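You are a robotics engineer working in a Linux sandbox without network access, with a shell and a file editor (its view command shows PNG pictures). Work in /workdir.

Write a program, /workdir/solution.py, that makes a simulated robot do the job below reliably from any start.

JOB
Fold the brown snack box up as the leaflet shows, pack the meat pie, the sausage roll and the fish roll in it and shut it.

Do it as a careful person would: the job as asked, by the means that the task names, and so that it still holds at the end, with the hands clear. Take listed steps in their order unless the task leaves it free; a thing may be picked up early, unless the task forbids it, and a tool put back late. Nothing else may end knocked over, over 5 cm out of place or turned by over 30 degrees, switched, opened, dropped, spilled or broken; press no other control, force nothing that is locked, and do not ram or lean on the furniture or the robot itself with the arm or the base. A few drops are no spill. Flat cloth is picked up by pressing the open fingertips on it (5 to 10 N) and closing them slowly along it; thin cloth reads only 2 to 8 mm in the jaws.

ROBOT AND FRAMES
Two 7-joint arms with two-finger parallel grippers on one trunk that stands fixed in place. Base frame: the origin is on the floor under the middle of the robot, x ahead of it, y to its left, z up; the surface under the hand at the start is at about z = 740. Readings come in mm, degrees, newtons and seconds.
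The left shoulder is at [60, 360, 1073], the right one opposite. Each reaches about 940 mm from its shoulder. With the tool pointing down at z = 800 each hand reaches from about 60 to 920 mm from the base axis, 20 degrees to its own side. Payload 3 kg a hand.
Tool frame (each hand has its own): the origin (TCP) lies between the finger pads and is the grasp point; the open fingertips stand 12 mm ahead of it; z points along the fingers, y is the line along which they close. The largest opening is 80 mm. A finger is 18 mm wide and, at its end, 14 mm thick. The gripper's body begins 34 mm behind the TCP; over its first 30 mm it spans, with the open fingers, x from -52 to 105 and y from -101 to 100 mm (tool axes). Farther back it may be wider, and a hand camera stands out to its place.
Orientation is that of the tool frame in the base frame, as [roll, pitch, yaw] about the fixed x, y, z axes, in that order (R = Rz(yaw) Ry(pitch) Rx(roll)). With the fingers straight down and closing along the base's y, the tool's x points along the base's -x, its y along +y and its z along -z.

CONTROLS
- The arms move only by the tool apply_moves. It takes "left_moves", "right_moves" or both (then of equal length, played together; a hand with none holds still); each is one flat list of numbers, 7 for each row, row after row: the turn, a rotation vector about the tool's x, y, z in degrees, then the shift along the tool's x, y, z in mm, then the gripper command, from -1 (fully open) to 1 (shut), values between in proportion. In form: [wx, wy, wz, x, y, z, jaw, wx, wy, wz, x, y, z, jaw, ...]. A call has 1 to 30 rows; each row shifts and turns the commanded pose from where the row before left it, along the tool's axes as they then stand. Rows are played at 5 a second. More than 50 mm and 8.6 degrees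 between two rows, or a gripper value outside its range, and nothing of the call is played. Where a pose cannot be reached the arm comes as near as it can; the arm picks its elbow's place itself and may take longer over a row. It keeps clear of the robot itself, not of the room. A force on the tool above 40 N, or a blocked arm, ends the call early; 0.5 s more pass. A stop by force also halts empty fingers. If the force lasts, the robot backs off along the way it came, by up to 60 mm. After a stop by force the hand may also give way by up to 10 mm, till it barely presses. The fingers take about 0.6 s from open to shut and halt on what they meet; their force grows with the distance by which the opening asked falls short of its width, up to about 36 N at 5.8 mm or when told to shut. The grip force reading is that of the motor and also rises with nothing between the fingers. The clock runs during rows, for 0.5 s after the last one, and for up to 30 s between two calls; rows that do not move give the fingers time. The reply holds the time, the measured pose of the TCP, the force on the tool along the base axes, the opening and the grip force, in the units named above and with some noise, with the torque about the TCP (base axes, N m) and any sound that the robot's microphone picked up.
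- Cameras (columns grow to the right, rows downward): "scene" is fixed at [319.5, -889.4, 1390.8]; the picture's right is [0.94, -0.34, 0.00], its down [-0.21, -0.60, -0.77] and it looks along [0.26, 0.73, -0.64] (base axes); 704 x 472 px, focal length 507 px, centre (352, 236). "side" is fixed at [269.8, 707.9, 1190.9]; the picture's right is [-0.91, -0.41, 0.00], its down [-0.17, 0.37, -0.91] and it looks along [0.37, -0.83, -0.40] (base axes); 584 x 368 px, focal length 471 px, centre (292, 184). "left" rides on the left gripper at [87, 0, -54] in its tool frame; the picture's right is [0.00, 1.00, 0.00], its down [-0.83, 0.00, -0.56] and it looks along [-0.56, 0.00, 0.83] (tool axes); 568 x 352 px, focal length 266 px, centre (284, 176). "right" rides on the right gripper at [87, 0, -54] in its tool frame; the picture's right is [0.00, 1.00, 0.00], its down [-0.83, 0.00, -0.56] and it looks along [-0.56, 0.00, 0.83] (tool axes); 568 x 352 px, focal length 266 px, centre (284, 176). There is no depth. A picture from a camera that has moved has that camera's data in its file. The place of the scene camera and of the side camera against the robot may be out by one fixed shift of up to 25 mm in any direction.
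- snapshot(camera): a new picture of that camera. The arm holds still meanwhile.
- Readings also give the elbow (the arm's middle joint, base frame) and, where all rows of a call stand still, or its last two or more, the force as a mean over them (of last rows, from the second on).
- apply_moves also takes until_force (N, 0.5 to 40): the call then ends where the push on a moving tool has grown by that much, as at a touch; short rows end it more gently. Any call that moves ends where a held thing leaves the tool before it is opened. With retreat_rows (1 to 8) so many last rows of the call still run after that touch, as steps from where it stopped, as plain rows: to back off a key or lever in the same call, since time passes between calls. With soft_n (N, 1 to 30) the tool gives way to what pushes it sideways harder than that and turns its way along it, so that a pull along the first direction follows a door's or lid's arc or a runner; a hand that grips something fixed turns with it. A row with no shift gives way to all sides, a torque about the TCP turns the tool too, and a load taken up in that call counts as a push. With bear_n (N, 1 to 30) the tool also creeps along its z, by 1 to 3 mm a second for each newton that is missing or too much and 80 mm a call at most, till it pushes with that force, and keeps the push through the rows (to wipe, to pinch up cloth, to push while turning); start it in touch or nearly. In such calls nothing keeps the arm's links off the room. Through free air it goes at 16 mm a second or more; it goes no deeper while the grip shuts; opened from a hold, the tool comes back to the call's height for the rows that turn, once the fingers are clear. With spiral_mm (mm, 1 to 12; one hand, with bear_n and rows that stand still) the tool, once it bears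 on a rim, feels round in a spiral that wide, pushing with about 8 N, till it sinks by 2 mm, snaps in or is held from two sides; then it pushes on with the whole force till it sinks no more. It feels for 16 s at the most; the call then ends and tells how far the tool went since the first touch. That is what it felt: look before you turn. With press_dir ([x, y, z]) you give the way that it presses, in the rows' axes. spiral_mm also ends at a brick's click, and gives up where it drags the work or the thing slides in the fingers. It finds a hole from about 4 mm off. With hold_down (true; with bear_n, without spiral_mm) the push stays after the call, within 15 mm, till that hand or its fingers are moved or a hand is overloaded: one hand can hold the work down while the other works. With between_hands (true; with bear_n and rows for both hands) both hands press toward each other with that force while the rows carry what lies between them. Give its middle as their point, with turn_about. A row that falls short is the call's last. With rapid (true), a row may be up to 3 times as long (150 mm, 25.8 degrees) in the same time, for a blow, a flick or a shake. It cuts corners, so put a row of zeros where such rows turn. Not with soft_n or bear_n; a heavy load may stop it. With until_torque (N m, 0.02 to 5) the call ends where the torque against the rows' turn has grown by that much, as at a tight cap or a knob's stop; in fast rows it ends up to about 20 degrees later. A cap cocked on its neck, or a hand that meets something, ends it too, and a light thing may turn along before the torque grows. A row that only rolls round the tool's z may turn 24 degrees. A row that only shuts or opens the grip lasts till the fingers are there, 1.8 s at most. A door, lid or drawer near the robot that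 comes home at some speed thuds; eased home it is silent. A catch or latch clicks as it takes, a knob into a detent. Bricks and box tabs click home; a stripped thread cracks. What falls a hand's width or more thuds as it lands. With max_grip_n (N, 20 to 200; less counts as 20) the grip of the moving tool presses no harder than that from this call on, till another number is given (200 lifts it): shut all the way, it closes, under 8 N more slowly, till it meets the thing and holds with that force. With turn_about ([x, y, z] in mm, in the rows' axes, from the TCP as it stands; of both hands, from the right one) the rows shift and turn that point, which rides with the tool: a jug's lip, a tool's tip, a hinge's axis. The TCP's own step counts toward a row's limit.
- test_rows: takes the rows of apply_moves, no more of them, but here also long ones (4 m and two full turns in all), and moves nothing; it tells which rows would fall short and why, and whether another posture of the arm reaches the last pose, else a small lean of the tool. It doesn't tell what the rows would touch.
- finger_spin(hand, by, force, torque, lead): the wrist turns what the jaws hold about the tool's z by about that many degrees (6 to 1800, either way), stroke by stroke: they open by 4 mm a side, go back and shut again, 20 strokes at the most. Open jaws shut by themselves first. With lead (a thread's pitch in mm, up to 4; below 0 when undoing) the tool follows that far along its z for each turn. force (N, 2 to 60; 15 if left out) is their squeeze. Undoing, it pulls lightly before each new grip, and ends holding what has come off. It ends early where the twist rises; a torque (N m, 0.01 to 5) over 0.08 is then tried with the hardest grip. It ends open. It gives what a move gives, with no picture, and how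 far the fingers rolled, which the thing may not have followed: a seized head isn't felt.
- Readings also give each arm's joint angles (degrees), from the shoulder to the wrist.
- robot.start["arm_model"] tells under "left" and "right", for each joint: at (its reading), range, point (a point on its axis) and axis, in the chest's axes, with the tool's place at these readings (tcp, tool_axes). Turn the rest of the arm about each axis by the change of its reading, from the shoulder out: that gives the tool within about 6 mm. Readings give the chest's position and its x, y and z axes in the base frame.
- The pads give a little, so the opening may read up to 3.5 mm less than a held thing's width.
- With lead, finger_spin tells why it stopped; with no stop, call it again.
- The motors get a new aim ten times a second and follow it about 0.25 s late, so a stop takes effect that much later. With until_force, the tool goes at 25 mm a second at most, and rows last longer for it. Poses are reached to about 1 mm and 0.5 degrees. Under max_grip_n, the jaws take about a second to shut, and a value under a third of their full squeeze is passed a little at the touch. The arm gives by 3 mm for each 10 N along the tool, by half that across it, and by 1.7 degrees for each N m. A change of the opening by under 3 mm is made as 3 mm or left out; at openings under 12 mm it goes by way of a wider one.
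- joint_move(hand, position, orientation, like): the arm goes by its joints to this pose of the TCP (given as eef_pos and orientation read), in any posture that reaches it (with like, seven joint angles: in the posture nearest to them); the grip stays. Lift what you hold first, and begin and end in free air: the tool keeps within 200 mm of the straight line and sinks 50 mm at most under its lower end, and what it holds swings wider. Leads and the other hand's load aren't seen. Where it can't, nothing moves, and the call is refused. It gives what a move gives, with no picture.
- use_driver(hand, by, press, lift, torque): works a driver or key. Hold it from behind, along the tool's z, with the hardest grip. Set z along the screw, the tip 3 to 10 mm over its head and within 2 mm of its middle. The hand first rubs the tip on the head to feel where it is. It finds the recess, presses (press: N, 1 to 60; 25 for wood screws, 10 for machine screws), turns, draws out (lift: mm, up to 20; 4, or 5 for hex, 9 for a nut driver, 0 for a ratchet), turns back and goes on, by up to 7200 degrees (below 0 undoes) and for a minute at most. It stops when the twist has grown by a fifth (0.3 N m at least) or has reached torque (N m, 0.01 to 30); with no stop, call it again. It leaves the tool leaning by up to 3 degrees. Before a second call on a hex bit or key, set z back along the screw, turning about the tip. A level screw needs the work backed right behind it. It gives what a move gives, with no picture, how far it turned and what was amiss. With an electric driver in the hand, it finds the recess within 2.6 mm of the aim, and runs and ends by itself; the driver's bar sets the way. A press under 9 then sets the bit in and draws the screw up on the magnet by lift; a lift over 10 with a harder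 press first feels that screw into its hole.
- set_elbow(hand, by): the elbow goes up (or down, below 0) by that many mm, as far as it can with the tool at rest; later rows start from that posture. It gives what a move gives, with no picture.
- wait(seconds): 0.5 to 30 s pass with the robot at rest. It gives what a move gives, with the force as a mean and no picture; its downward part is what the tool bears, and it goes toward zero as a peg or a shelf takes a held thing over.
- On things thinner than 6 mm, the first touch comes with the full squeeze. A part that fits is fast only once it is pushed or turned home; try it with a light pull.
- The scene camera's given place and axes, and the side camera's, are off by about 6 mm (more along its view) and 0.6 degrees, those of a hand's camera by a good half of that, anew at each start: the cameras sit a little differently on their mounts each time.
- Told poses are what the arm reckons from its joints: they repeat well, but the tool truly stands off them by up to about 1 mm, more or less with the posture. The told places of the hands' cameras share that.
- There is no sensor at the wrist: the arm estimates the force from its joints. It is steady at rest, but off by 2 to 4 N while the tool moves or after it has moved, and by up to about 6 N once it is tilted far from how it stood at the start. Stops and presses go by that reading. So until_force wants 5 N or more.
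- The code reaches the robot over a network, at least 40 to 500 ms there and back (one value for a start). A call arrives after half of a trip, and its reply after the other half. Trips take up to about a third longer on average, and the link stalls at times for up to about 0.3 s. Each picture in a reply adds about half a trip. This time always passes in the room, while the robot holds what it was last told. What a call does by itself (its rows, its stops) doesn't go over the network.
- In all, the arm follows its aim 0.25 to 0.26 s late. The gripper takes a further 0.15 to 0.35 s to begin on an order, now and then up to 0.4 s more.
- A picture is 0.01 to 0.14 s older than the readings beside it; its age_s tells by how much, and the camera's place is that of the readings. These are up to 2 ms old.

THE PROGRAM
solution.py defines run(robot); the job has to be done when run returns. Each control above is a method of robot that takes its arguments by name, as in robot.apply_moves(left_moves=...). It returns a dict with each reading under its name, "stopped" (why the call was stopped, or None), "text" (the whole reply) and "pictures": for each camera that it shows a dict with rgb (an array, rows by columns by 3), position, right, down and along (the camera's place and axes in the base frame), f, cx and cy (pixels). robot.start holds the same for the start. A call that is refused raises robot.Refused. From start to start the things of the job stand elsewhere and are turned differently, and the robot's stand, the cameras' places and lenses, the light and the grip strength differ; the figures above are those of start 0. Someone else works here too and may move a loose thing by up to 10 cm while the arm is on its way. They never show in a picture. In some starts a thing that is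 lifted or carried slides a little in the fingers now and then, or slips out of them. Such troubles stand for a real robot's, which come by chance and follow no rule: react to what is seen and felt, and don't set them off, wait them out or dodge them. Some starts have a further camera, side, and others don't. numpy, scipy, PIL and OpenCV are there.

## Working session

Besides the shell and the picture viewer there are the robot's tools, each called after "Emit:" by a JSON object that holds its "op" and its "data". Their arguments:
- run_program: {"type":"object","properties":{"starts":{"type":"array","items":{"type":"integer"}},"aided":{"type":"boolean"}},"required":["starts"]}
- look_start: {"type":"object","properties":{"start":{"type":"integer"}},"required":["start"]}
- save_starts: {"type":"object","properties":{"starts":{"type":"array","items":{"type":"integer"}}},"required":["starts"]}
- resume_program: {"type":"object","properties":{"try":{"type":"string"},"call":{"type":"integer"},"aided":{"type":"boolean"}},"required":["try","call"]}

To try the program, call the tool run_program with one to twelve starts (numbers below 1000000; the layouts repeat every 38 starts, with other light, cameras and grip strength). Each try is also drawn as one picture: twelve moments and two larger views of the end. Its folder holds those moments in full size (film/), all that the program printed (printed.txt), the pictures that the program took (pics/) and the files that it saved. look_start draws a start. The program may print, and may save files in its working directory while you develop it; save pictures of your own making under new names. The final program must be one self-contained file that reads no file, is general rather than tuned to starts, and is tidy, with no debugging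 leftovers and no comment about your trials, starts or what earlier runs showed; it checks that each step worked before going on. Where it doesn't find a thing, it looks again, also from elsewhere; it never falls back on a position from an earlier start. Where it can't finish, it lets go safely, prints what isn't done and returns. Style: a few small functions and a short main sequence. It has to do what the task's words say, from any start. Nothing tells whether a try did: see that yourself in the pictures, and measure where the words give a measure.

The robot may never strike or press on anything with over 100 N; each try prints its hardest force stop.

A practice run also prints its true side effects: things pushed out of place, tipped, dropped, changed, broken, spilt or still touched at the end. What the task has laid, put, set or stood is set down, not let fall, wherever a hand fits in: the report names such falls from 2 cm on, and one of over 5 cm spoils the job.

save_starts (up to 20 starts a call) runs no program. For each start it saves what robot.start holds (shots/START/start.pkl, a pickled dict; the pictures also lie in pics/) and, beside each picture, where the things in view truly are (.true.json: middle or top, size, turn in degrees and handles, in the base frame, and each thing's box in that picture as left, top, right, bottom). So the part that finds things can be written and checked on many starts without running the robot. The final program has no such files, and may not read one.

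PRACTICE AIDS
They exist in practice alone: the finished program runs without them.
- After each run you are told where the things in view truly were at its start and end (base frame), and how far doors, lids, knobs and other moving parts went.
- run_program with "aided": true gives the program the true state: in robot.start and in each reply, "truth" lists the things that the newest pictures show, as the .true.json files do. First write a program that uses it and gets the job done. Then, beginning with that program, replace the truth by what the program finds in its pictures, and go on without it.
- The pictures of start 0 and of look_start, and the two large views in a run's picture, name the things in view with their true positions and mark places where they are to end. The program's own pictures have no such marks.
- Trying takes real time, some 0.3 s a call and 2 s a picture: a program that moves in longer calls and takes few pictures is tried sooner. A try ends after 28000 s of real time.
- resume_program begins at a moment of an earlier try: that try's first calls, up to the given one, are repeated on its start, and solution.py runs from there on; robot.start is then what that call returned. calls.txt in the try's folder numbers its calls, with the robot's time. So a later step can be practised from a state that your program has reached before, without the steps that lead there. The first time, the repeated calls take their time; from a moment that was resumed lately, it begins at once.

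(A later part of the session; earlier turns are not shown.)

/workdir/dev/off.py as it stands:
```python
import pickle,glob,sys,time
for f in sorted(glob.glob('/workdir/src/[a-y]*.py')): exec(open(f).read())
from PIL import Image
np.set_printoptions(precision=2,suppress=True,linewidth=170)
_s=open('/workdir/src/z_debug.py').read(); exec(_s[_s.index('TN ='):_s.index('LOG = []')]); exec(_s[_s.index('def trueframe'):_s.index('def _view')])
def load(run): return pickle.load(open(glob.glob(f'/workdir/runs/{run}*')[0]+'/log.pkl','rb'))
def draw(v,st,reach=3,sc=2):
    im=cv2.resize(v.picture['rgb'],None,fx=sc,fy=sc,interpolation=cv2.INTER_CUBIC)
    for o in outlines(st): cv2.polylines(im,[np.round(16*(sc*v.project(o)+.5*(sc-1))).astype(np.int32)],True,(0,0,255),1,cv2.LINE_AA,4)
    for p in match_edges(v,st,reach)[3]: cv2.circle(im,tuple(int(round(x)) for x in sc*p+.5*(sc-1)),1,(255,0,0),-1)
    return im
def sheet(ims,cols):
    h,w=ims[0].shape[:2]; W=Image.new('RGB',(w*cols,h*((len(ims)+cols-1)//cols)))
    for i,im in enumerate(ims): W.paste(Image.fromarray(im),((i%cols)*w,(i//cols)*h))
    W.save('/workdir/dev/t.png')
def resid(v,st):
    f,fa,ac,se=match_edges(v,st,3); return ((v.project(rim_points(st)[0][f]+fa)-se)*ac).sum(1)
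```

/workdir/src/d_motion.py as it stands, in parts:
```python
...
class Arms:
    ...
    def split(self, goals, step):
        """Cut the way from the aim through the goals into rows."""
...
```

Emit:
{"op": "run_program", "data": {"starts": [36,5], "aided": true}}

```text
start 36: the program ran to its end; ended at 113 s after 173 calls; force stops 0; side effects: none; picture: runs/106_start36/film.png
truly, at the start (base frame, mm): brown snack box middle [660.0, -168.0, 741.0], turned 163.0 degrees; meat pie middle [511.0, 125.0, 753.0], turned 138.0 degrees; brown snack box inside top [660.0, -170.0, 743.0], turned 163.0 degrees; sausage roll middle [654.0, 133.0, 753.0], turned 121.0 degrees; fish roll middle [752.0, 389.0, 752.0], turned 4.0 degrees; brown snack box back wall middle [625.0, -286.0, 741.0], turned to -0.0 degrees (shut 90.0, open 0.0); brown snack box right back ear middle [512.0, -252.0, 741.0], turned to 0.0 degrees (shut 90.0, open 0.0); brown snack box right side middle [547.0, -134.0, 741.0], turned to 0.0 degrees (shut 90.0, open 0.0); brown snack box left back ear middle [738.0, -319.0, 741.0], turned to 0.0 degrees (shut 90.0, open 0.0); brown snack box lid middle [591.0, -399.0, 741.0], turned to 0.0 degrees (shut 90.0, open 0.0); brown snack box left side middle [773.0, -202.0, 741.0], turned to 0.0 degrees (shut 90.0, open 0.0); brown snack box right lid wing middle [486.0, -372.0, 741.0], turned to 0.0 degrees (shut 90.0, open 0.0); brown snack box left lid wing middle [693.0, -433.0, 741.0], turned to 0.0 degrees (shut 90.0, open 0.0); brown snack box front wall middle [695.0, -50.0, 741.0], turned to -0.0 degrees (shut 90.0, open 0.0); brown snack box right front ear middle [582.0, -17.0, 741.0], turned to -0.0 degrees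 (shut 90.0, open 0.0); brown snack box wall top middle [704.0, -21.0, 741.0], turned to -0.0 degrees (shut 90.0, open 0.0)
truly, at the end (base frame, mm): brown snack box middle [660.0, -168.0, 741.0], turned 163.0 degrees; meat pie middle [511.0, 126.0, 753.0], turned 137.0 degrees; brown snack box inside top [660.0, -170.0, 743.0], turned 163.0 degrees; sausage roll middle [655.0, 134.0, 753.0], turned 121.0 degrees; fish roll middle [752.0, 389.0, 752.0], turned 4.0 degrees; brown snack box inner wall middle [712.0, 7.0, 741.0], turned to -0.0 degrees (shut 90.0, open 0.0); brown snack box wall top middle [704.0, -21.0, 741.0], turned to -0.0 degrees (shut 90.0, open 0.0); brown snack box right front ear middle [582.0, -17.0, 741.0], turned to -0.0 degrees (shut 90.0, open 0.0); brown snack box lid middle [591.0, -399.0, 741.0], turned to 0.0 degrees (shut 90.0, open 0.0); brown snack box front wall middle [695.0, -50.0, 741.0], turned to -0.0 degrees (shut 90.0, open 0.0); brown snack box lid flap middle [558.0, -508.0, 741.0], turned to 0.0 degrees (shut 90.0, open 0.0); brown snack box right lid wing middle [486.0, -372.0, 741.0], turned to 0.0 degrees (shut 90.0, open 0.0); brown snack box left lid wing middle [693.0, -433.0, 741.0], turned to 0.0 degrees (shut 90.0, open 0.0); brown snack box back wall middle [625.0, -286.0, 741.0], turned to -0.0 degrees (shut 90.0, open 0.0); brown snack box right back ear middle [512.0, -252.0, 741.0], turned to 0.0 degrees (shut 90.0, open 0.0); brown snack box left front ear middle [808.0, -84.0, 741.0], turned to -0.0 degrees (shut 90.0, open 0.0)
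truly, parts that move: brown snack box back wall turns from 90 (shut) to 0 (open) degrees: -0 at the start, -0 to -0 on the way, -0 at the end; brown snack box right back ear turns from 90 (shut) to 0 (open) degrees: 0 at the start, 0 to 0 on the way, 0 at the end; brown snack box right side turns from 90 (shut) to 0 (open) degrees: 0 at the start, 0 to 0 on the way, 0 at the end; brown snack box left back ear turns from 90 (shut) to 0 (open) degrees: 0 at the start, 0 to 0 on the way, 0 at the end; brown snack box lid turns from 90 (shut) to 0 (open) degrees: 0 at the start, 0 to 0 on the way, 0 at the end; brown snack box left side turns from 90 (shut) to 0 (open) degrees: 0 at the start, 0 to 0 on the way, 0 at the end; brown snack box right lid wing turns from 90 (shut) to 0 (open) degrees: 0 at the start, 0 to 0 on the way, 0 at the end; brown snack box left lid wing turns from 90 (shut) to 0 (open) degrees: 0 at the start, 0 to 0 on the way, 0 at the end

start 5: the program ran to its end; ended at 136 s after 177 calls; force stops 1, the hardest at 40 N; side effects: none; picture: runs/106_start5/film.png
truly, at the start (base frame, mm): brown snack box middle [650.0, 5.0, 741.0], turned 149.0 degrees; meat pie middle [466.0, 334.0, 753.0], turned -9.0 degrees; brown snack box inside top [649.0, 3.0, 743.0], turned 149.0 degrees; sausage roll middle [494.0, 210.0, 753.0], turned -108.0 degrees; fish roll middle [610.0, 278.0, 752.0], turned -15.0 degrees; brown snack box right back ear middle [486.0, -40.0, 741.0], turned to 0.0 degrees (shut 90.0, open 0.0); brown snack box right lid wing middle [432.0, -150.0, 741.0], turned to 0.0 degrees (shut 90.0, open 0.0); brown snack box back wall middle [587.0, -101.0, 741.0], turned to -0.0 degrees (shut 90.0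, open 0.0); brown snack box right side middle [549.0, 65.0, 741.0], turned to 0.0 degrees (shut 90.0, open 0.0); brown snack box lid middle [527.0, -202.0, 741.0], turned to 0.0 degrees (shut 90.0, open 0.0); brown snack box left back ear middle [689.0, -161.0, 741.0], turned to 0.0 degrees (shut 90.0, open 0.0); brown snack box right front ear middle [612.0, 170.0, 741.0], turned to -0.0 degrees (shut 90.0, open 0.0); brown snack box left lid wing middle [617.0, -261.0, 741.0], turned to 0.0 degrees (shut 90.0, open 0.0); brown snack box lid flap middle [468.0, -300.0, 741.0], turned to 0.0 degrees (shut 90.0, open 0.0); brown snack box left side middle [752.0, -56.0, 741.0], turned to 0.0 degrees (shut 90.0, open 0.0); brown snack box front wall middle [714.0, 111.0, 741.0], turned to -0.0 degrees (shut 90.0, open 0.0)
truly, at the end (base frame, mm): brown snack box middle [650.0, 5.0, 741.0], turned 149.0 degrees; meat pie middle [443.0, 404.0, 753.0], turned -11.0 degrees; brown snack box inside top [649.0, 3.0, 743.0], turned 149.0 degrees; sausage roll middle [494.0, 210.0, 753.0], turned -108.0 degrees; fish roll middle [610.0, 278.0, 752.0], turned -15.0 degrees; brown snack box right front ear middle [612.0, 170.0, 741.0], turned to -0.0 degrees (shut 90.0, open 0.0); brown snack box right side middle [549.0, 65.0, 741.0], turned to 0.0 degrees (shut 90.0, open 0.0); brown snack box left lid wing middle [617.0, -261.0, 741.0], turned to 0.0 degrees (shut 90.0, open 0.0); brown snack box lid middle [527.0, -202.0, 741.0], turned to 0.0 degrees (shut 90.0, open 0.0); brown snack box lid flap middle [468.0, -300.0, 741.0], turned to 0.0 degrees (shut 90.0, open 0.0); brown snack box left back ear middle [689.0, -161.0, 741.0], turned to 0.0 degrees (shut 90.0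, open 0.0); brown snack box back wall middle [587.0, -101.0, 741.0], turned to -0.0 degrees (shut 90.0, open 0.0); brown snack box front wall middle [714.0, 111.0, 741.0], turned to -0.0 degrees (shut 90.0, open 0.0); brown snack box wall top middle [729.0, 136.0, 741.0], turned to -0.0 degrees (shut 90.0, open 0.0); brown snack box right lid wing middle [432.0, -150.0, 741.0], turned to 0.0 degrees (shut 90.0, open 0.0); brown snack box right back ear middle [486.0, -40.0, 741.0], turned to 0.0 degrees (shut 90.0, open 0.0)
truly, parts that move: brown snack box right back ear turns from 90 (shut) to 0 (open) degrees: 0 at the start, 0 to 0 on the way, 0 at the end; brown snack box right lid wing turns from 90 (shut) to 0 (open) degrees: 0 at the start, 0 to 0 on the way, 0 at the end; brown snack box back wall turns from 90 (shut) to 0 (open) degrees: -0 at the start, -0 to -0 on the way, -0 at the end; brown snack box right side turns from 90 (shut) to 0 (open) degrees: 0 at the start, 0 to 0 on the way, 0 at the end; brown snack box lid turns from 90 (shut) to 0 (open) degrees: 0 at the start, 0 to 0 on the way, 0 at the end; brown snack box left back ear turns from 90 (shut) to 0 (open) degrees: 0 at the start, 0 to 0 on the way, 0 at the end; brown snack box right front ear turns from 90 (shut) to 0 (open) degrees: -0 at the start, -0 to -0 on the way, -0 at the end; brown snack box left lid wing turns from 90 (shut) to 0 (open) degrees: 0 at the start, 0 to 0 on the way, 0 at the end
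```

```bash
cd /workdir; for r in runs/106_*; do echo "=== $r"; grep -e '^T' -e FAIL $r/log.txt | cut -c1-220; done
```

```text
=== runs/106_start36
T meat 53 @46.7 80.0/0.1 @48.0 46.5/9.0!stopped | 45.8 50.3 53.4 53.4 53.7 53.5 52.3 52.3 52.2 52.3 52.3 52.2 | @51.2 52.2/1.8 []
T meat 52 @52.4 80.0/0.0 @53.6 46.0/10.0!stopped | 45.2 52.3 52.3 52.7 52.7 51.4 51.0 51.2 51.3 51.4 51.4 51.3 | @56.9 51.5/1.3 []
T meat 51 @58.3 80.0/0.1 @59.7 45.1/11.6!stopped | 44.6 48.0 51.1 51.5 51.6 51.2 59.2 60.9 60.9 54.0 51.9 49.8 | @62.9 51.1/3.2 []
T meat 50 @64.2 79.6/0.1 @65.4 44.2/10.9!stopped | 43.9 49.4 49.9 50.2 50.2 50.2 50.1 50.4 50.2 50.1 50.1 50.1 | @68.7 50.1/1.6 []
T saus 35.4 @86.5 80.0/0.0 @88.1 35.0/1.5 | 34.4 34.3 34.4 34.4 34.5 34.6 34.4 34.5 34.4 34.3 34.4 34.5 | @91.4 35.2/1.9 []
T saus 35 @93.0 80.0/0.0 @95.2 34.5/0.1 | 33.9 33.9 34.2 34.3 34.3 34.3 34.3 34.4 34.3 34.3 34.2 34.3 | @98.5 35.0/0.7 []
T saus 35 @99.9 80.0/0.1 @101.3 35.2/0.0 | 34.5 34.6 34.5 34.5 34.6 34.5 34.6 34.5 34.6 34.5 34.6 34.5 | @104.6 35.2/0.0 []
T saus 34 @106.0 79.8/0.1 @107.6 32.7/2.0 | 31.7 31.5 31.5 31.8 31.8 31.6 31.5 31.7 31.7 31.8 31.8 31.8 | @110.8 32.4/1.7 []
=== runs/106_start5
T meat 53 @52.7 79.8/0.0 @54.0 53.2/1.6 | 49.9 50.0 50.7 49.7 50.5 51.5 50.5 51.1 50.5 49.4 50.5 53.0 | @58.8 53.2/1.8 []
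T meat 52 @60.0 80.2/0.2!stopped @61.5 52.4/1.5 | 50.2 49.0 51.0 50.1 48.1 49.0 50.6 48.8 49.3 48.9 49.2 48.8 | @66.4 52.4/1.2 []
T meat 51 @67.7 80.2/0.0 @69.0 51.7/1.7 | 49.3 49.7 48.2 47.9 47.5 48.2 48.5 48.3 48.4 48.0 48.0 49.3 | @74.0 51.7/1.8 []
T meat 50 @75.3 79.4/0.0 @76.7 50.2/3.2 | 46.9 47.6 46.5 47.0 46.9 47.4 47.2 47.2 47.2 46.4 45.4 46.7 | @81.7 50.2/2.7 []
T saus 35.4 @103.2 80.2/0.1 @104.7 35.7/1.7 | 34.0 36.2 36.5 42.4 35.2 36.1 34.0 36.8 37.7 37.9 35.5 37.3 | @109.7 35.3/1.6 []
T saus 35 @111.1 80.2/0.1 @112.8 35.0/1.3 | 39.2 36.4 33.3 35.2 37.3 40.3 39.0 36.8 37.8 37.9 39.8 34.7 | @117.6 35.0/1.6 []
T saus 35 @118.9 79.8/0.1 @120.8 33.8/2.6!stopped | 34.6 36.1 35.9 33.5 37.9 33.2 35.8 32.0 35.0 43.8 36.5 40.2 | @125.8 33.4/2.6 []
T saus 34 @127.3 80.2/0.1 @128.8 34.2/2.5 | 33.7 35.9 37.3 36.0 35.8 36.2 31.9 34.6 38.9 35.6 46.4 36.3 | @133.6 34.2/2.4 []
```

```bash
cd /workdir; cat > /tmp/g.py <<'EOF'
import glob,re,numpy as np,collections
S=collections.defaultdict(list);N={};J=collections.defaultdict(list)
for d in sorted(glob.glob('/workdir/runs/0[7-9]*')+glob.glob('/workdir/runs/10*')):
    s=int(d.split('start')[1])
    try: t=open(d+'/log.txt').read()
    except: continue
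    for h,o,f in re.findall(r'([LR]) \S+ e \S+ F \S+ (\S+)/(\d+) q',t):
        if 1.5<float(o)<4 and int(f)>12: S[s].append(int(f))
    c=[l.split() for l in open(d+'/calls.txt') if l[0].isdigit()]
    dt=[float(b[1])-float(a[1]) for a,b in zip(c,c[1:]) if b[3]=='snapshot' and a[3]=='snapshot']
    if dt: N[s]=np.mean(dt)
for s in sorted(N): print(s,'bad' if s in(0,11,23,36) else '',f'snap {N[s]:.2f}','force',np.percentile(S[s],(10,50,90)) if S[s] else None,len(S[s]))
EOF
python /tmp/g.py; grep -h 'held thing' runs/104_start8/log.txt runs/104_start10/log.txt runs/104_start9/log.txt| sed -e 's/| R [^|]*|//' | cut -c1-130
```

```text
0 bad snap 0.20 force None 0
1  snap 0.13 force None 0
2  snap 0.38 force None 0
3  snap 0.12 force None 0
4  snap 0.56 force None 0
5  snap 0.31 force None 0
6  snap 0.46 force None 0
7  snap 0.42 force None 0
8  snap 0.20 force None 0
9  snap 0.11 force None 0
10  snap 0.15 force None 0
11 bad snap 0.27 force None 0
18  snap 0.20 force None 0
22  snap 0.46 force [36.2 37.  37. ] 3
23 bad snap 0.25 force None 0
27  snap 0.10 force None 0
28  snap 0.17 force None 0
31  snap 0.34 force [24. 24. 24.] 1
32  snap 0.62 force None 0
34  snap 0.27 force None 0
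35  snap 0.28 force [38. 38. 38.] 1
36 bad snap 0.18 force None 0
    [775.0] L 40,347,2,-91,0,0,35 e 0,0,0 F 2,0,0 30.4/10 q -2,4,-10,-79  stopped in row 1 (left hand): the held thing left the to
    [344.8] L 0,84,13,0,0,0,26 e -1,0,1 F 1,1,2 23.8/19 q 44,-2,5,39  stopped in row 9 (left hand): the held thing left the tool; 
    [664.4] L 112,411,2,-82,0,0,35 e -1,0,2 F -1,2,4 33.5/3 q -25,21,-29,-64  stopped in row 1 (left hand): the held thing left th
    [322.7] L 0,84,13,0,0,0,26 e 1,0,3 F -1,-2,0 25.8/3 q 46,-4,6,42  stopped in row 9 (left hand): the held thing left the tool; 
    [622.1] L 212,400,2,-8,0,0,35 e 0,0,1 F -1,-1,2 35.4/1 q -29,29,-37,13  stopped in row 1 (left hand): the held thing left the 
```

```bash
cd /workdir; cat > /tmp/v.py <<'EOF'
exec(open('/workdir/dev/off.py').read())
for r,k in (('104_start5','fish roll'),('104_start0','meat pie'),('104_start8','sausage roll')):
    last=None
    for l in load(r)[0]:
        t=l['truth'].get(k)
        if t:
            s={a:b for a,b in t.items() if a not in('centre','yaw','box','name')}
            if s!=last and (l.get('bj') or last is None): print(r,l['clock'],s)
            last=s
EOF
python /tmp/v.py | cut -c1-250 | head -40
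```

```text
104_start5 5.0 {'size': [115.0, 30.0, 25.0], 'tilt': 0, 'foot_top_z': [740.0, 765.0]}
104_start5 59.3 {'size': [115.0, 30.0, 25.0], 'tilt': 0, 'foot_top_z': [757.0, 782.0]}
104_start5 843.1 {'size': [115.0, 30.0, 25.0], 'tilt': 0, 'foot_top_z': [757.0, 782.0]}
104_start0 4.8 {'size': [112.0, 57.0, 26.0], 'tilt': 0, 'foot_top_z': [740.0, 766.0]}
104_start0 46.4 {'size': [112.0, 57.0, 26.0], 'tilt': 1, 'foot_top_z': [754.0, 783.0]}
104_start0 664.8 {'size': [112.0, 57.0, 26.0], 'tilt': 17, 'foot_top_z': [740.0, 800.0]}
104_start0 669.9 {'size': [112.0, 57.0, 26.0], 'tilt': 0, 'foot_top_z': [740.0, 766.0]}
104_start0 671.9 {'size': [112.0, 57.0, 26.0], 'tilt': 14, 'foot_top_z': [740.0, 794.0]}
104_start0 676.0 {'size': [112.0, 57.0, 26.0], 'tilt': 0, 'foot_top_z': [740.0, 766.0]}
104_start0 678.8 {'size': [112.0, 57.0, 26.0], 'tilt': 15, 'foot_top_z': [740.0, 797.0]}
104_start0 717.9 {'size': [112.0, 57.0, 26.0], 'tilt': 0, 'foot_top_z': [758.0, 784.0]}
104_start8 4.5 {'size': [105.0, 38.0, 27.0], 'tilt': 0, 'foot_top_z': [740.0, 767.0]}
104_start8 44.0 {'size': [105.0, 38.0, 27.0], 'tilt': 0, 'foot_top_z': [757.0, 784.0]}
104_start8 777.8 {'size': [105.0, 38.0, 27.0], 'tilt': 0, 'foot_top_z': [757.0, 784.0]}
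```

```bash
cd /workdir; ls; ls dev; cat mk.py; wc -l src/*.py
```

```text
dev
mk.py
pics
runs
shots
solution.py
src
start0
e1.py
e10.py
e11.py
e12.py
e13.py
e14.py
e15.py
e16.py
e17.py
e18.py
e19.py
e2.py
e20.py
e21.py
e22.py
e23.py
e24.py
e25.py
e26.py
e27.py
e28.py
e29.py
e3.py
e30.py
e31.py
e32.py
e4.py
e5.py
e6.py
e7.py
e8.py
e9.py
ed.py
edge.py
edge2.py
edges.txt
grips.py
handprof.py
kin.py
l002.png
l004.png
l007.png
l009.png
l011.png
l014.png
l016.png
l018.png
l021.png
lay.py
lg.py
lg.sh
lib0.py
lib1.py
lib2.py
m_a.png
m_b.png
m_c.png
mock.py
mont.py
o014.png
o016.png
o018.png
o021.png
off.py
ortho.py
src_bak_102
summ.py
t.png
t1.py
t2.png
tv1.py
tv2.py
wid.py
x1.py
x2.py
x3.py
x4.py
x5.py
x6.py
x7.py
import sys,glob,pickle,numpy as np
# usage: mk.py [final] [last=STEP] [tries=N] [verbose=1] [resume=RUNDIR:STEP]
opt=dict(a.split('=',1) if '=' in a else (a,1) for a in sys.argv[1:])
src=''.join(open(f).read() for f in sorted(glob.glob('/workdir/src/[a-y]*.py')))
if 'final' not in opt:
    res='None'
    if 'resume' in opt:
        ds,st=opt['resume'].split(':'); res='['
        for d in ds.split(','):
            d=glob.glob(f'/workdir/runs/{d}*')[0]
            S=[s for s in pickle.load(open(d+'/log.pkl','rb'))[1] if st in s[0]][0]
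            res+=f"({S[0]!r},{S[1]},np.array({S[2].tolist()}),{float(S[3])},{{h:np.array(m) for h,m in {({h:m.tolist() for h,m in S[4].items()})}.items()}},np.array({S[5].tolist()})),"
            calls=[l.split() for l in open(d+'/calls.txt') if l[0].isdigit()]
            k=max(i for i,c in enumerate(calls) if float(c[1])<=S[1]+0.06 and c[3]!='snapshot')
            print('try',d.split('/')[-1],'call',calls[k][0])
        res+=']'
    last=[l.split("'")[1] for l in src.split('\n') if l.startswith("    ('") and opt.get('last','@') in l]
    src+=open('/workdir/src/z_debug.py').read()+f"\nLAST={last[0] if last else None!r}; MAXTRIES={opt.get('tries',3)}; VERBOSE={opt.get('verbose',0)}; RESUME={res}\n"
    if 'extra' in opt: src+=open(opt['extra']).read()
open('/workdir/solution.py','w').write(src); compile(src,'solution.py','exec'); print(len(src.split('\n')),'lines')
   63 src/a_head.py
  168 src/b_vision.py
   23 src/c_pastry.py
  210 src/d_motion.py
  342 src/e_steps.py
  257 src/f_pack.py
   70 src/g_main.py
   91 src/z_debug.py
 1224 total
```

```bash
cd /workdir; cat src/f_pack.py
```

```text
# ---------------------------------------------------------------- pastries

Pastry = namedtuple('Pastry', 'width slenderness gap slot')  # the gap is the opening that holds it without a dent
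PASTRIES = {'meat pie': Pastry(57, 2.0, 51, (-37, 19, -90)),
            'sausage roll': Pastry(38, 2.9, 35.4, (46, 19, -90)),
            'fish roll': Pastry(30, 3.9, 27.9, (9, -60, 0))}


def footprint(place, length=115, width=55):
    return placed(np.mgrid[-0.5:0.5:11j, -0.5:0.5:9j].reshape(2, -1).T * (length, width), place)


def offset(place, other):
    """How far the other place is off: along, across and turned."""
    return np.abs([*placed(other[:2] - place[:2], (0, 0, -place[2])), (other[2] - place[2] + 90) % 180 - 90])


def grasp_at(place, gap):
    """The grasp in a pastry's frame. Far from the shoulder the hand has to lean back to get there."""
    x, y = SHOULDER['left'] - place[:2]
    lean = np.degrees(np.arcsin(np.clip((np.hypot(x, y) - 790) / 219, 0, 0.4)))
    return level(pose(0, 0, 0, 0, *lean * unit(np.degrees(np.arctan2(y, x)) - place[2] + 90), gap), 2.5)


def vantage_views(cell):
    for x, y in ((0, 250), (60, 450), (0, 0), (200, 250)):
        cell.rise(130)
        cell.go(BASE, [pose(cell.edge + x, y, 380, 0, gap=80)] * 2)
        yield cell.view('left')


def unlikeness(blob, kind):
    return abs(blob.slenderness - PASTRIES[kind].slenderness)


def sight(cell, place):
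    """The kind and place of the pastry nearest to where one is expected."""
    seen = [blob for blob in blobs(cell.view('left'), cell.box) if np.linalg.norm(blob.place[:2] - place[:2]) < 130]
    if not seen:
        return None, place
    blob = min(seen, key=lambda blob: np.linalg.norm(blob.place[:2] - place[:2]))
    found = np.r_[blob.place[:2], place[2] + (blob.place[2] - place[2] + 90) % 180 - 90]
    return min(PASTRIES, key=partial(unlikeness, blob)), found


def close_in(cell, place, kinds):
    """Come down over a pastry of one of these kinds, aiming anew till it is seen right under the open jaws."""
    for _ in range(4):
        cell.go(place, [moved(level(grasp_at(place, 80), 30), back=120)] * 2)
        kind, found = sight(cell, place)
        if (offset(place, found) > (30, 30, 20)).any():
            place = found
            continue
        if kind not in kinds:
            break
        grasp = grasp_at(found, PASTRIES[kind].width + 18)
        cell.go(found, [level(grasp, 100), level(grasp, 62)])
        cell.go(found, [level(grasp, 42)] * 2, until_force=6)
        check, place = sight(cell, found)
        if check and (offset(found, place) < (12, 5, 8)).all():
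            return kind, found
        cell.rise(130)
    return None, place


def covered(points, pastries):
    return any((np.abs(placed(points - place[:2], (0, 0, -place[2]))) < (58, width / 2)).all(1).any()
               for place, width, _ in pastries)


def make_room(cell, pastry, seen):
    """Push a pastry along its length if a neighbour lies where the fingers have to go. Returns its place."""
    (place, width, _), others = pastry, [other for other in seen if other is not pastry]
    ends = [end for end in (1, -1) if not covered(footprint(place, 230, 26) + 25 * end * unit(place[2]), others)]
    if not ends or not covered(footprint(place, 22, width + 44), others):
        return place
    end = min(ends, key=lambda end: np.linalg.norm(placed((80 * end, 0), place) - (cell.edge + 150, 330)))
    finger = moved(grasp_at(place, 12), x=-80 * end, z=2)
    cell.go(place, [moved(finger, z=130), moved(finger, z=40)])
    if lower(cell, place, finger):
        cell.go(place, [moved(finger, x=94 * end)], until_force=8)
    cell.rise(130)
    return np.r_[placed((80 * end, 0), place), place[2]]


def lower(cell, frame, p):
    """Go down to a pose, or to a touch just short of it. Returns False where something is in the way."""
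    for _ in range(3):
        if cell.go(frame, [p, p], until_force=6):
            return True
        cell.go(BASE, [moved(cell.aim[0], z=1.5)])
        if cell.aim[0, 2] < p[2] + 8:
            return True
    return False


def pastry_end(cell):
    """How far the pastry between the jaws reaches up the hand camera's picture. That stays while it is held."""
    view = cell.view('left')
    x, y = int(view.picture['cx']), int(view.picture['cy'])
    return view.warm[y - 115:y + 60, x - 20:x + 20].mean(1).sum()


def take(cell, kind, place):
    """Close the jaws, which stand open over the pastry, and lift it a little. Where it stays behind, grip closer."""
    width, _, gap, _ = PASTRIES[kind]
    if not lower(cell, place, grasp_at(place, width + 18)):
        raise Failed(f'something is in the way beside the {kind}')
    for _ in range(3):
        grasp = np.r_[0, 0, cell.aim[0, 2], grasp_at(place, gap - 1.3 * min(cell.slips[kind], 3))[3:]]
        cell.go(place, [grasp])
        end, cell.loaded = pastry_end(cell), True
        cell.go(place, [moved(grasp, z=z) for z in (3, 8, 13, 18, 18, 18)])
        if abs(pastry_end(cell) - end) < 6:
            return grasp
        cell.slips[kind] += 1
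        cell.go(place, [moved(grasp, z=z) for z in (13, 8, 5, 3, 1, 0)] + [moved(grasp, gap=width + 10)] * 3)
        cell.loaded = False
    raise Failed(f'the {kind} does not stay in the fingers')


def carry(cell, grasp, place, goal, height):
    frames = np.linspace(place, goal, int(max(np.abs(goal - place) / (18, 18, 5))) + 2)
    cell.go(BASE, [in_base(moved(grasp, z=height), frame) for frame in frames], step=20)


def transfer(cell, kind, place, goal, height, floor):
    """Carry a pastry at this height and set it down on a floor of that height, or else take it back."""
    grasp = take(cell, kind, place)
    carry(cell, grasp, place, goal, height)
    if not lower(cell, goal, moved(grasp, z=floor + 2)):
        carry(cell, grasp, goal, place, height)
        raise Failed(f'something lies where the {kind} has to go')
    loose, cell.loaded = moved(cell.aim[0], gap=PASTRIES[kind].width + 7), False
    cell.go(BASE, [loose, loose, level(loose, 80)], step=20)


def work_zone(cell):
    """The part of the table that the card and the hands go over while the box is folded."""
    far = max(500, cell.edge + 105) + 210
    card = np.vstack(outlines(cell.box))[:, :2]
    corners = [(300, -600), (far, -600), (far, 150), (300, 150), placed((125, 195), cell.box[:3])]
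    return cv2.convexHull(np.vstack([card, corners]).astype(np.float32))


def in_the_way(place, zone, margin):
    near = max(cv2.pointPolygonTest(zone, point.tolist(), True) for point in footprint(place)) > -margin
    return near or np.linalg.norm(place[:2] - SHOULDER['left']) > 800 - margin


def parking_spot(view, place, width, zone):
    spots = np.insert(np.mgrid[400:880:12, 0:660:12].reshape(2, -1).T, 2, -90, axis=1)
    for margin in (40, 0):
        for spot in spots[np.linalg.norm(spots[:, :2] - place[:2], axis=1).argsort()]:
            ground = np.insert(footprint(spot, 135 + margin, width + 54 + margin), 2, 0, axis=1)
            if sample(view.green, view.project(ground)).min() > 0.5 and not in_the_way(spot, zone, 38):
                return spot.astype(float)
    raise Failed('there is no free spot on the table')


def clear_table(cell):
    """Set aside the pastries that lie where the card has to go, or too far off to be packed with the hand upright."""
    zone = work_zone(cell)
    for _ in range(7):
        for view in vantage_views(cell):
            seen = blobs(view, cell.box)
            if len(seen) >= len(PASTRIES):
                break
        blocking = [pastry for pastry in seen if in_the_way(pastry.place, zone, 18)]
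        if not blocking:
            return
        pastry = max(blocking, key=lambda pastry: pastry.place[1])
        kind, place = close_in(cell, make_room(cell, pastry, seen), PASTRIES)
        if kind:
            transfer(cell, kind, place, parking_spot(view, place, PASTRIES[kind].width, zone), 33, 0)
    raise Failed('a pastry is still in the way')


def slot_of(cell, kind):
    x, y, angle = PASTRIES[kind].slot
    return np.r_[placed((x, y), cell.box[:3]), cell.box[2] + angle]


def fetch(cell, kind):
    packed = [slot_of(cell, other) for other in list(PASTRIES)[:list(PASTRIES).index(kind)]]
    for view in vantage_views(cell):
        seen = blobs(view, cell.box)
        loose = [blob for blob in seen if all((offset(slot, blob.place) > (30, 20, 20)).any() for slot in packed)]
        for pastry in sorted(loose, key=partial(unlikeness, kind=kind)):
            found, place = close_in(cell, make_room(cell, pastry, seen), [kind])
            if found:
                return place
    raise Failed(f'the {kind} is not to be seen')


def pack(cell, kind):
    shift(cell, max(500, cell.edge + 105), -25)
    cell.move(right=[pose(20, -420, 250, 90, gap=80)])
    slot = slot_of(cell, kind)
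    transfer(cell, kind, fetch(cell, kind), slot, 68, 2 * HALF)
    cell.go(slot, [pose(0, 0, 150, 0, gap=80)] * 2)
    seen, place = sight(cell, slot)
    if seen != kind or (offset(slot, place) > (12, 8, 12)).any():
        raise Failed(f'the {kind} does not lie in its place')


# ---------------------------------------------------------------- shutting

def lid_point(angle, s, off=0.):
    """(y, z) of the lid's outer face, s from its crease, with the back wall upright."""
    return (-96.4, 54.35) + s * unit(90 - angle) + (HALF + off) * unit(180 - angle)


def on_lid_back(angle, off=0):
    s = np.interp(angle, (0, 42, 60), (165, 90, 55))
    return Section(0, 0, 90, 90).at(*lid_point(angle, s, off), -np.interp(angle, (0, 30), (38, 28)), -9)


def on_flap(lid, flap, s=25, off=0):
    point = lid_point(lid, 183, -HALF) + s * unit(90 - lid - flap) + (HALF + off) * unit(180 - lid - flap)
    return Section(0, 0, 90, -90).at(*point, 22)


def astride_lid(angle, out=0, up=0, gap=60):
    """Open jaws over the box's back edge: one finger steadies the back wall and the other one bears on the lid."""
    rest = 90 - angle
    lean = rest + np.degrees(np.arcsin((unit(rest) @ (12.35, 0.9) + HALF) / gap))
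    return FRONT.at(-97 - out, 42 + up, -lean, gap / 2, gap)


def swing_lid_over(cell):
    lid = Section(0, -96.6, -90, 90, 236)
    way = [lid.on(angle, np.interp(angle, (25, 70), (55, 35)), 18) for angle in np.linspace(17, 90, 22)]
    grip = pose(91.5, 55, 38, -90, rx=-38)
    take_wall(cell, 'left', grip, 24,
              right=[pose(0, -420, 230, 90, rx=20), moved(way[0], y=-70, z=60), moved(way[0], y=-50), way[0]])
    cell.move([moved(grip, z=-z) for z in (1, 2, 3)])
    cell.move(right=way + [on_lid_back(angle) for angle in np.linspace(0, 42, 15)])
    clear = moved(grip, back=35, gap=24)
    cell.move([grip, *leave_wall(grip, 24)[:2], clear, moved(clear, y=90, z=20, gap=0), pose(0, 160, 140, -90, rx=-22)])
    cell.move(right=[on_lid_back(angle) for angle in (*np.linspace(42, 60, 9), *[60] * 5)])


def shut_lid(cell):
    """Swing the lid over, steer its flap in behind the front wall, and press it home."""
    swing_lid_over(cell)
    cell.move([on_flap(60, 58, off=off) for off in (25, 8, 2)] + [on_flap(60, 66), on_flap(60, 75)])
    cell.move(right=[moved(on_lid_back(60), y=-20, z=25), astride_lid(57, 25, 45), astride_lid(57, 12, 8),
                     astride_lid(58, 4), astride_lid(60), astride_lid(60)])
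    course = ((61, 83, 25), (62, 90, 27), (64, 96, 29), (66, 102, 30), (68, 104, 30), (70, 105, 30), (72, 105, 30),
              (74, 105, 30), (76, 105, 30), (78, 103, 26), (80, 100, 21), (82, 97, 15))
    cell.move([on_flap(*key) for key in course], [astride_lid(key[0]) for key in course], step=4)
    cell.move([on_flap(82, 97, 15, off) for off in (2, 4, 8, 16)] + [pose(0, 160, 90, -90, rx=-22)])
    cell.move(right=[astride_lid(angle) for angle in (*range(83, 93), *[92] * 15, 90, 86)]
              + [astride_lid(82, 3), astride_lid(80, 15, 10), astride_lid(80, 40, 100)])
```

```bash
cd /workdir; cat src/d_motion.py src/g_main.py
```

```text
# ---------------------------------------------------------------- moving

DOWN = np.diag([-1., 1, -1])
BASE = np.zeros(3)
ELBOW_OUT = 28  # the third joint's angle that keeps the forearms clear of each other


def pose(x, y, z, yaw, rx=0., ry=0., gap=0.):
    """The middle of the fingertips, the hand's turn about the vertical, its lean about x and y, and its opening."""
    return np.array([x, y, z, yaw, rx, ry, gap], float)


def axes_of(p):
    return turn(p[4], p[5]) @ turn(z=p[3]) @ DOWN


def tcp_of(p):
    return p[:3] + TABLE - 12 * axes_of(p)[:, 2]


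def in_base(p, frame):
    return np.r_[placed(p[:2], frame), p[2], p[3] + frame[2], placed(p[4:6], (0, 0, frame[2])), p[6]]


def moved(p, x=0, y=0, z=0, back=0, gap=None):
    return np.r_[p[:3] + (x, y, z) - back * axes_of(p)[:, 2], p[3:6], p[6] if gap is None else gap]


def level(p, z):
    """The pose with the lowest corner of its fingertips at the height z."""
    return moved(p, z=z - p[2] + np.abs(axes_of(p)[2, :2]) @ (9, 14 + p[6] / 2))


def tipped(p, pivot, tilt, share=1.):
    """The pose swung about a level axis; the hand's own lean follows by this share."""
    return np.r_[pivot + turn(*tilt) @ (p[:3] - pivot), p[3], p[4:6] + share * np.asarray(tilt), p[6]]


def row(start, end):
    axes = axes_of(start)
    spin = Rotation.from_matrix(axes.T @ axes_of(end)).as_rotvec(degrees=True)
    return [*spin, *axes.T @ (tcp_of(end) - tcp_of(start)), np.clip(1 - end[6] / 40, -1, 1)]


class Arms:
    """Plays ways made of poses. `aim` holds both hands' commanded poses, in the base frame."""

    def __init__(self, robot):
        self.robot, self.reading, self.clicks = robot, robot.start, 0
        self.aim = np.array([pose(0, 0, 0, 0, gap=80)] * 2)
        self.aim = self.measured()

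    def measured(self):
        poses = self.aim.copy()
        for hand, p in zip(HANDS, poses):
            axes = Rotation.from_euler('xyz', self.reading[hand + '_orientation'], degrees=True).as_matrix()
            p[:3] = self.reading[hand + '_eef_pos'] + 12 * axes[:, 2] - TABLE
            x, y, z = axes[:, 2]
            p[4:6] = np.degrees(np.arctan2(np.hypot(x, y), -z)) * np.array([y, -x]) / (np.hypot(x, y) + 1e-9)
            x, y, _ = turn(p[4], p[5]).T @ -axes[:, 0]
            p[3] += (np.degrees(np.arctan2(y, x)) - p[3] + 180) % 360 - 180
        return poses

    def split(self, goals, step):
        """Cut the way from the aim through the goals into rows."""
        path, last = [], self.aim
        for goal in goals:
            change = goal - last
            need = max(np.linalg.norm(change[:, :3], axis=1).max() / step,
                       np.linalg.norm(change[:, 3:6], axis=1).max() / 8, 1)
            rows = np.linspace(last, goal, int(np.ceil(need - 1e-6)) + 1)[1:]
            rows[:, :, 6] = goal[:, 6]
            path += list(rows)
            last = goal
        return path

    def play(self, path, **guard):
        poses = np.array([self.aim] + path)
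        moves = {hand + '_moves': [float(v) for a, b in zip(poses[:-1, k], poses[1:, k]) for v in row(a, b)]
                 for k, hand in enumerate(HANDS)}
        self.reading, self.aim = self.robot.apply_moves(**moves, **guard), path[-1]
        self.clicks += self.reading['text'].count('click')
        stop = self.reading['stopped'] or re.search('hand out of reach.*', self.reading['text'])
        if stop:
            self.aim = self.measured()
        return stop and (stop if isinstance(stop, str) else stop.group())

    def go(self, frame, left=(), right=(), step=40, **guard):
        """Move both hands together through their poses. Returns False where the guard ended the move at a touch."""
        ways = [[in_base(p, frame) for p in way] or [aim] for way, aim in zip((left, right), self.aim)]
        goals = [np.array([way[min(k, len(way) - 1)] for way in ways]) for k in range(max(map(len, ways)))]
        path, restarts = self.split(goals, step), 0
        # Jaws that settle on something report a lost hold, and a hand that only holds the card down may feel a jolt.
        passing = ['held thing'] + [f'({hand} hand): the force' for hand, way in zip(HANDS, (left, right)) if not way]
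        while path:
            stop = self.play(path[:30], **guard)
            if not stop:
                path = path[30:]
            elif any(reason in stop for reason in passing) and restarts < 6:
                path = self.split(path[int(re.search(r'row (\d+)', stop).group(1)) - 1:], step)
                restarts += 1 if 'held thing' in stop else 3
            elif guard and 'reach' not in stop:
                return False
            else:
                raise Failed(stop)
        return True

    def swing(self, hand, frame, p, posture=None):
        """Go by the joints, to come out in this posture, or else in the usual one with the elbow a little outward."""
        k, p = HANDS.index(hand), in_base(p, frame)
        if posture is None:
            x, y = p[:2] - SHOULDER[hand]
            side = 2 * k - 1
            bearing, stoop = np.degrees(np.arctan2(side * y, x)), 0.16 * (np.hypot(x, y) - 480)
            posture = bearing - ELBOW_OUT, stoop, ELBOW_OUT, 135 - stoop, -stoop / 2, 50, bearing - side * p[3]
        orientation = Rotation.from_matrix(axes_of(p)).as_euler('xyz', degrees=True)
        self.reading = self.robot.joint_move(hand=hand, position=tcp_of(p).tolist(), orientation=orientation.tolist(),
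                                             like=[float(v) for v in posture])
        self.aim[k, :6] = p[:6]
        self.aim = self.measured()

    def rise(self, z):
        self.go(BASE, *([moved(p, z=max(z - p[2], 0))] for p in self.aim))


class Section:
    """An upright plane across a crease: u runs from (x, y) along `way`, and the hand leans that way."""

    def __init__(self, x, y, way, yaw, length=0., offset=9):
        self.origin, self.way, self.yaw, self.length, self.offset = np.array([x, y]), way, yaw, length, offset

    def at(self, u, z, lean, offset=None, gap=0):
        """The pose whose fingertips have their middle `offset` further out than the point (u, z)."""
        du, dz = unit(-lean) * (self.offset if offset is None else offset)
        return pose(*self.origin + (u + du) * unit(self.way), z + dz, self.yaw, *lean * unit(self.way + 90), gap)

    def on(self, angle, lean=25, bite=10):
        """The side of the fingers against the panel folded to `angle`, their tips `bite` in from its edge."""
        edge = self.length * unit(angle) + HALF * unit(angle - 90) + (0, HALF)
        return self.at(*edge - bite * unit(max(angle, 90 - lean)), lean)


# ---------------------------------------------------------------- keeping track of the box

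HOME = {'left': pose(-100, 150, 220, -90, gap=80), 'right': pose(20, -280, 250, 90, gap=80)}
OVERVIEW = pose(410, 230, 380, 0, gap=80), pose(410, -230, 380, 0, gap=80)


def stretch(hand, p):
    """The distance from the shoulder to the wrist."""
    return np.linalg.norm(p[:3] - 219 * axes_of(p)[:, 2] - (*SHOULDER[hand], 333))


def within_reach(hand, p, reach=740):
    out = p[:2] - SHOULDER[hand]
    return moved(p, *out * min(reach / np.linalg.norm(out) - 1, 0))


class Cell(Arms):
    """The arms and what their cameras have found out: the table's edge, and the box's place and creases."""

    def __init__(self, robot):
        super().__init__(robot)
        self.mounts = {hand: np.zeros(6) for hand in HANDS}
        self.box = np.zeros(3 + len(CREASES))
        self.edge, self.loaded, self.slips = None, False, Counter()

    def move(self, left=(), right=(), **options):
        return self.go(self.box[:3], left, right, **options)

    def angle(self, crease):
        return self.box[3 + CREASES.index(crease)]

    def view(self, hand):
        return View(hand, self.robot.snapshot(camera=hand)['pictures'][hand], self.mounts[hand])

    def views_from(self, left, right):
        self.rise(130)
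        self.go(BASE, [within_reach('left', left)] * 2, [within_reach('right', right)] * 2)
        for hand, p in zip(HANDS, self.aim):
            if abs(self.reading[hand + '_joint angles'][2] - ELBOW_OUT) > 10:
                self.swing(hand, BASE, p)
        return [self.view(hand) for hand in HANDS]

    def fit(self, views, expected):
        """Follow the box from its last state; the creases in `expected` may have come to any angle."""
        state = self.box.copy()
        slack = np.r_[30, 30, 10, np.where(np.abs(state[3:]) > 4, 2, 0.5)]
        places = {3 + CREASES.index(crease): angle for crease, angle in expected.items()}
        state[list(places)], slack[list(places)] = list(places.values()), 5
        state = settle(views, state)
        for k, angle in places.items():
            trials = [np.r_[state[:k], angle + off, state[k + 1:]] for off in np.arange(-angle - 20, 110 - angle, 4)]
            state = max([state] + trials, key=lambda trial: overlap(views, trial) - 6 * abs(trial[k] - angle))
        return fit_edges(views, settle(views, state), slack)

    def look(self, expected=None):
        """Find the box anew, from above its two ends or else from higher up."""
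        expected = expected or {}
        views = self.views_from(*(in_base(HOME[hand], self.box[:3]) for hand in HANDS))
        state, support = self.fit(views, expected)
        if support < 70:
            views += self.views_from(*OVERVIEW)
            self.box = search(views, state)
            state, support = self.fit(views, expected)
        if support < 70:
            raise Failed('the box is not to be seen')
        self.box = state


# ---------------------------------------------------------------- the job

def ears(side, angle):
    return {f'{side} {end} ear': angle for end in ('front', 'back')}


STEPS = [  # what is done, how, and the angles at which the creases should rest after it
    ('find the card', survey, None),
    ('clear the table', clear_table, None),
    ('lay the card along the edge', bring_to_edge, None),
    ('fold up the near side', fold_near_side, {'near side': 89, **ears('near', -32)}),
    ('loosen the crease of the inner wall', crease_inner_wall, {'inner wall': 16}),
    ('fold up the far side', fold_far_side, {'far side': 88, **ears('far', -26)}),
    ('turn in the front ears', turn_front_ears, {'near front ear': 80, 'far front ear': 80}),
    ('turn in the back ears', turn_back_ears, {'near back ear': 80, 'far back ear': 80}),
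    ('fold the inner wall', fold_inner_wall, {'inner wall': 84}),
    ('raise the front wall', raise_front_wall, {'front wall': 49, 'inner wall': 82}),
    ('roll the inner wall over', roll_inner_wall, {'front wall': 90, 'inner wall': 180, 'near side': 90, 'far side': 90,
                                                   'near front ear': 90, 'far front ear': 90}),
    ('tuck in the back ears', tuck_back_ears, {'near back ear': 96, 'far back ear': 96}),
    ('raise the back wall', raise_back_wall, {'back wall': 26}),
    ('fold the near wing', fold_near_wing, {'back wall': 24, 'near wing': 95}),
    ('fold the far wing', fold_far_wing, {'back wall': 24, 'far wing': 95}),
    ('fold the flap', fold_flap, {'back wall': 24, 'flap': 58}),
    ('pack the meat pie', partial(pack, kind='meat pie'), None),
    ('pack the sausage roll', partial(pack, kind='sausage roll'), None),
    ('pack the fish roll', partial(pack, kind='fish roll'), {}),
    ('shut the lid', shut_lid, {'back wall': 90, 'lid': 90, 'flap': 90})]


def attempt(cell, name, action, expected):
    """Do a step and check it; where it went wrong, let go, look at how things stand and try again."""
    for _ in range(3):
        try:
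            action(cell)
            if expected is not None:
                cell.look(expected)
            wrong = [crease for crease, angle in (expected or {}).items()
                     if angle > 0 and abs(cell.angle(crease) - angle) > min(14, angle / 2)]
            if not wrong:
                return True
            print(f'Could not {name}: the {wrong[0]} stands at {cell.angle(wrong[0]):.0f} degrees.')
        except (Failed, cell.robot.Refused) as trouble:
            print(f'Could not {name}: {trouble}.')
            recover(cell)
    return False


def recover(cell):
    """Set down a pastry that is still held, open both hands, draw them back and look at the box."""
    with contextlib.suppress(Failed, cell.robot.Refused):
        if cell.loaded:
            cell.loaded = False
            cell.go(BASE, [level(cell.aim[0], 4)], until_force=6)
        loose = [moved(p, gap=min(max(p[6] + 12, 24), 80)) for p in cell.aim]
        cell.go(BASE, *([p, p, moved(p, back=40)] for p in loose))
    with contextlib.suppress(Failed, cell.robot.Refused):
        if cell.edge:
            cell.look()


def run(robot):
    cell = Cell(robot)
    for k, step in enumerate(STEPS):
        if not attempt(cell, *step):
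            print('Not done:', ', '.join(name for name, *_ in STEPS[k:]) + '.')
            return
    print('The box is folded, packed and shut.')
```

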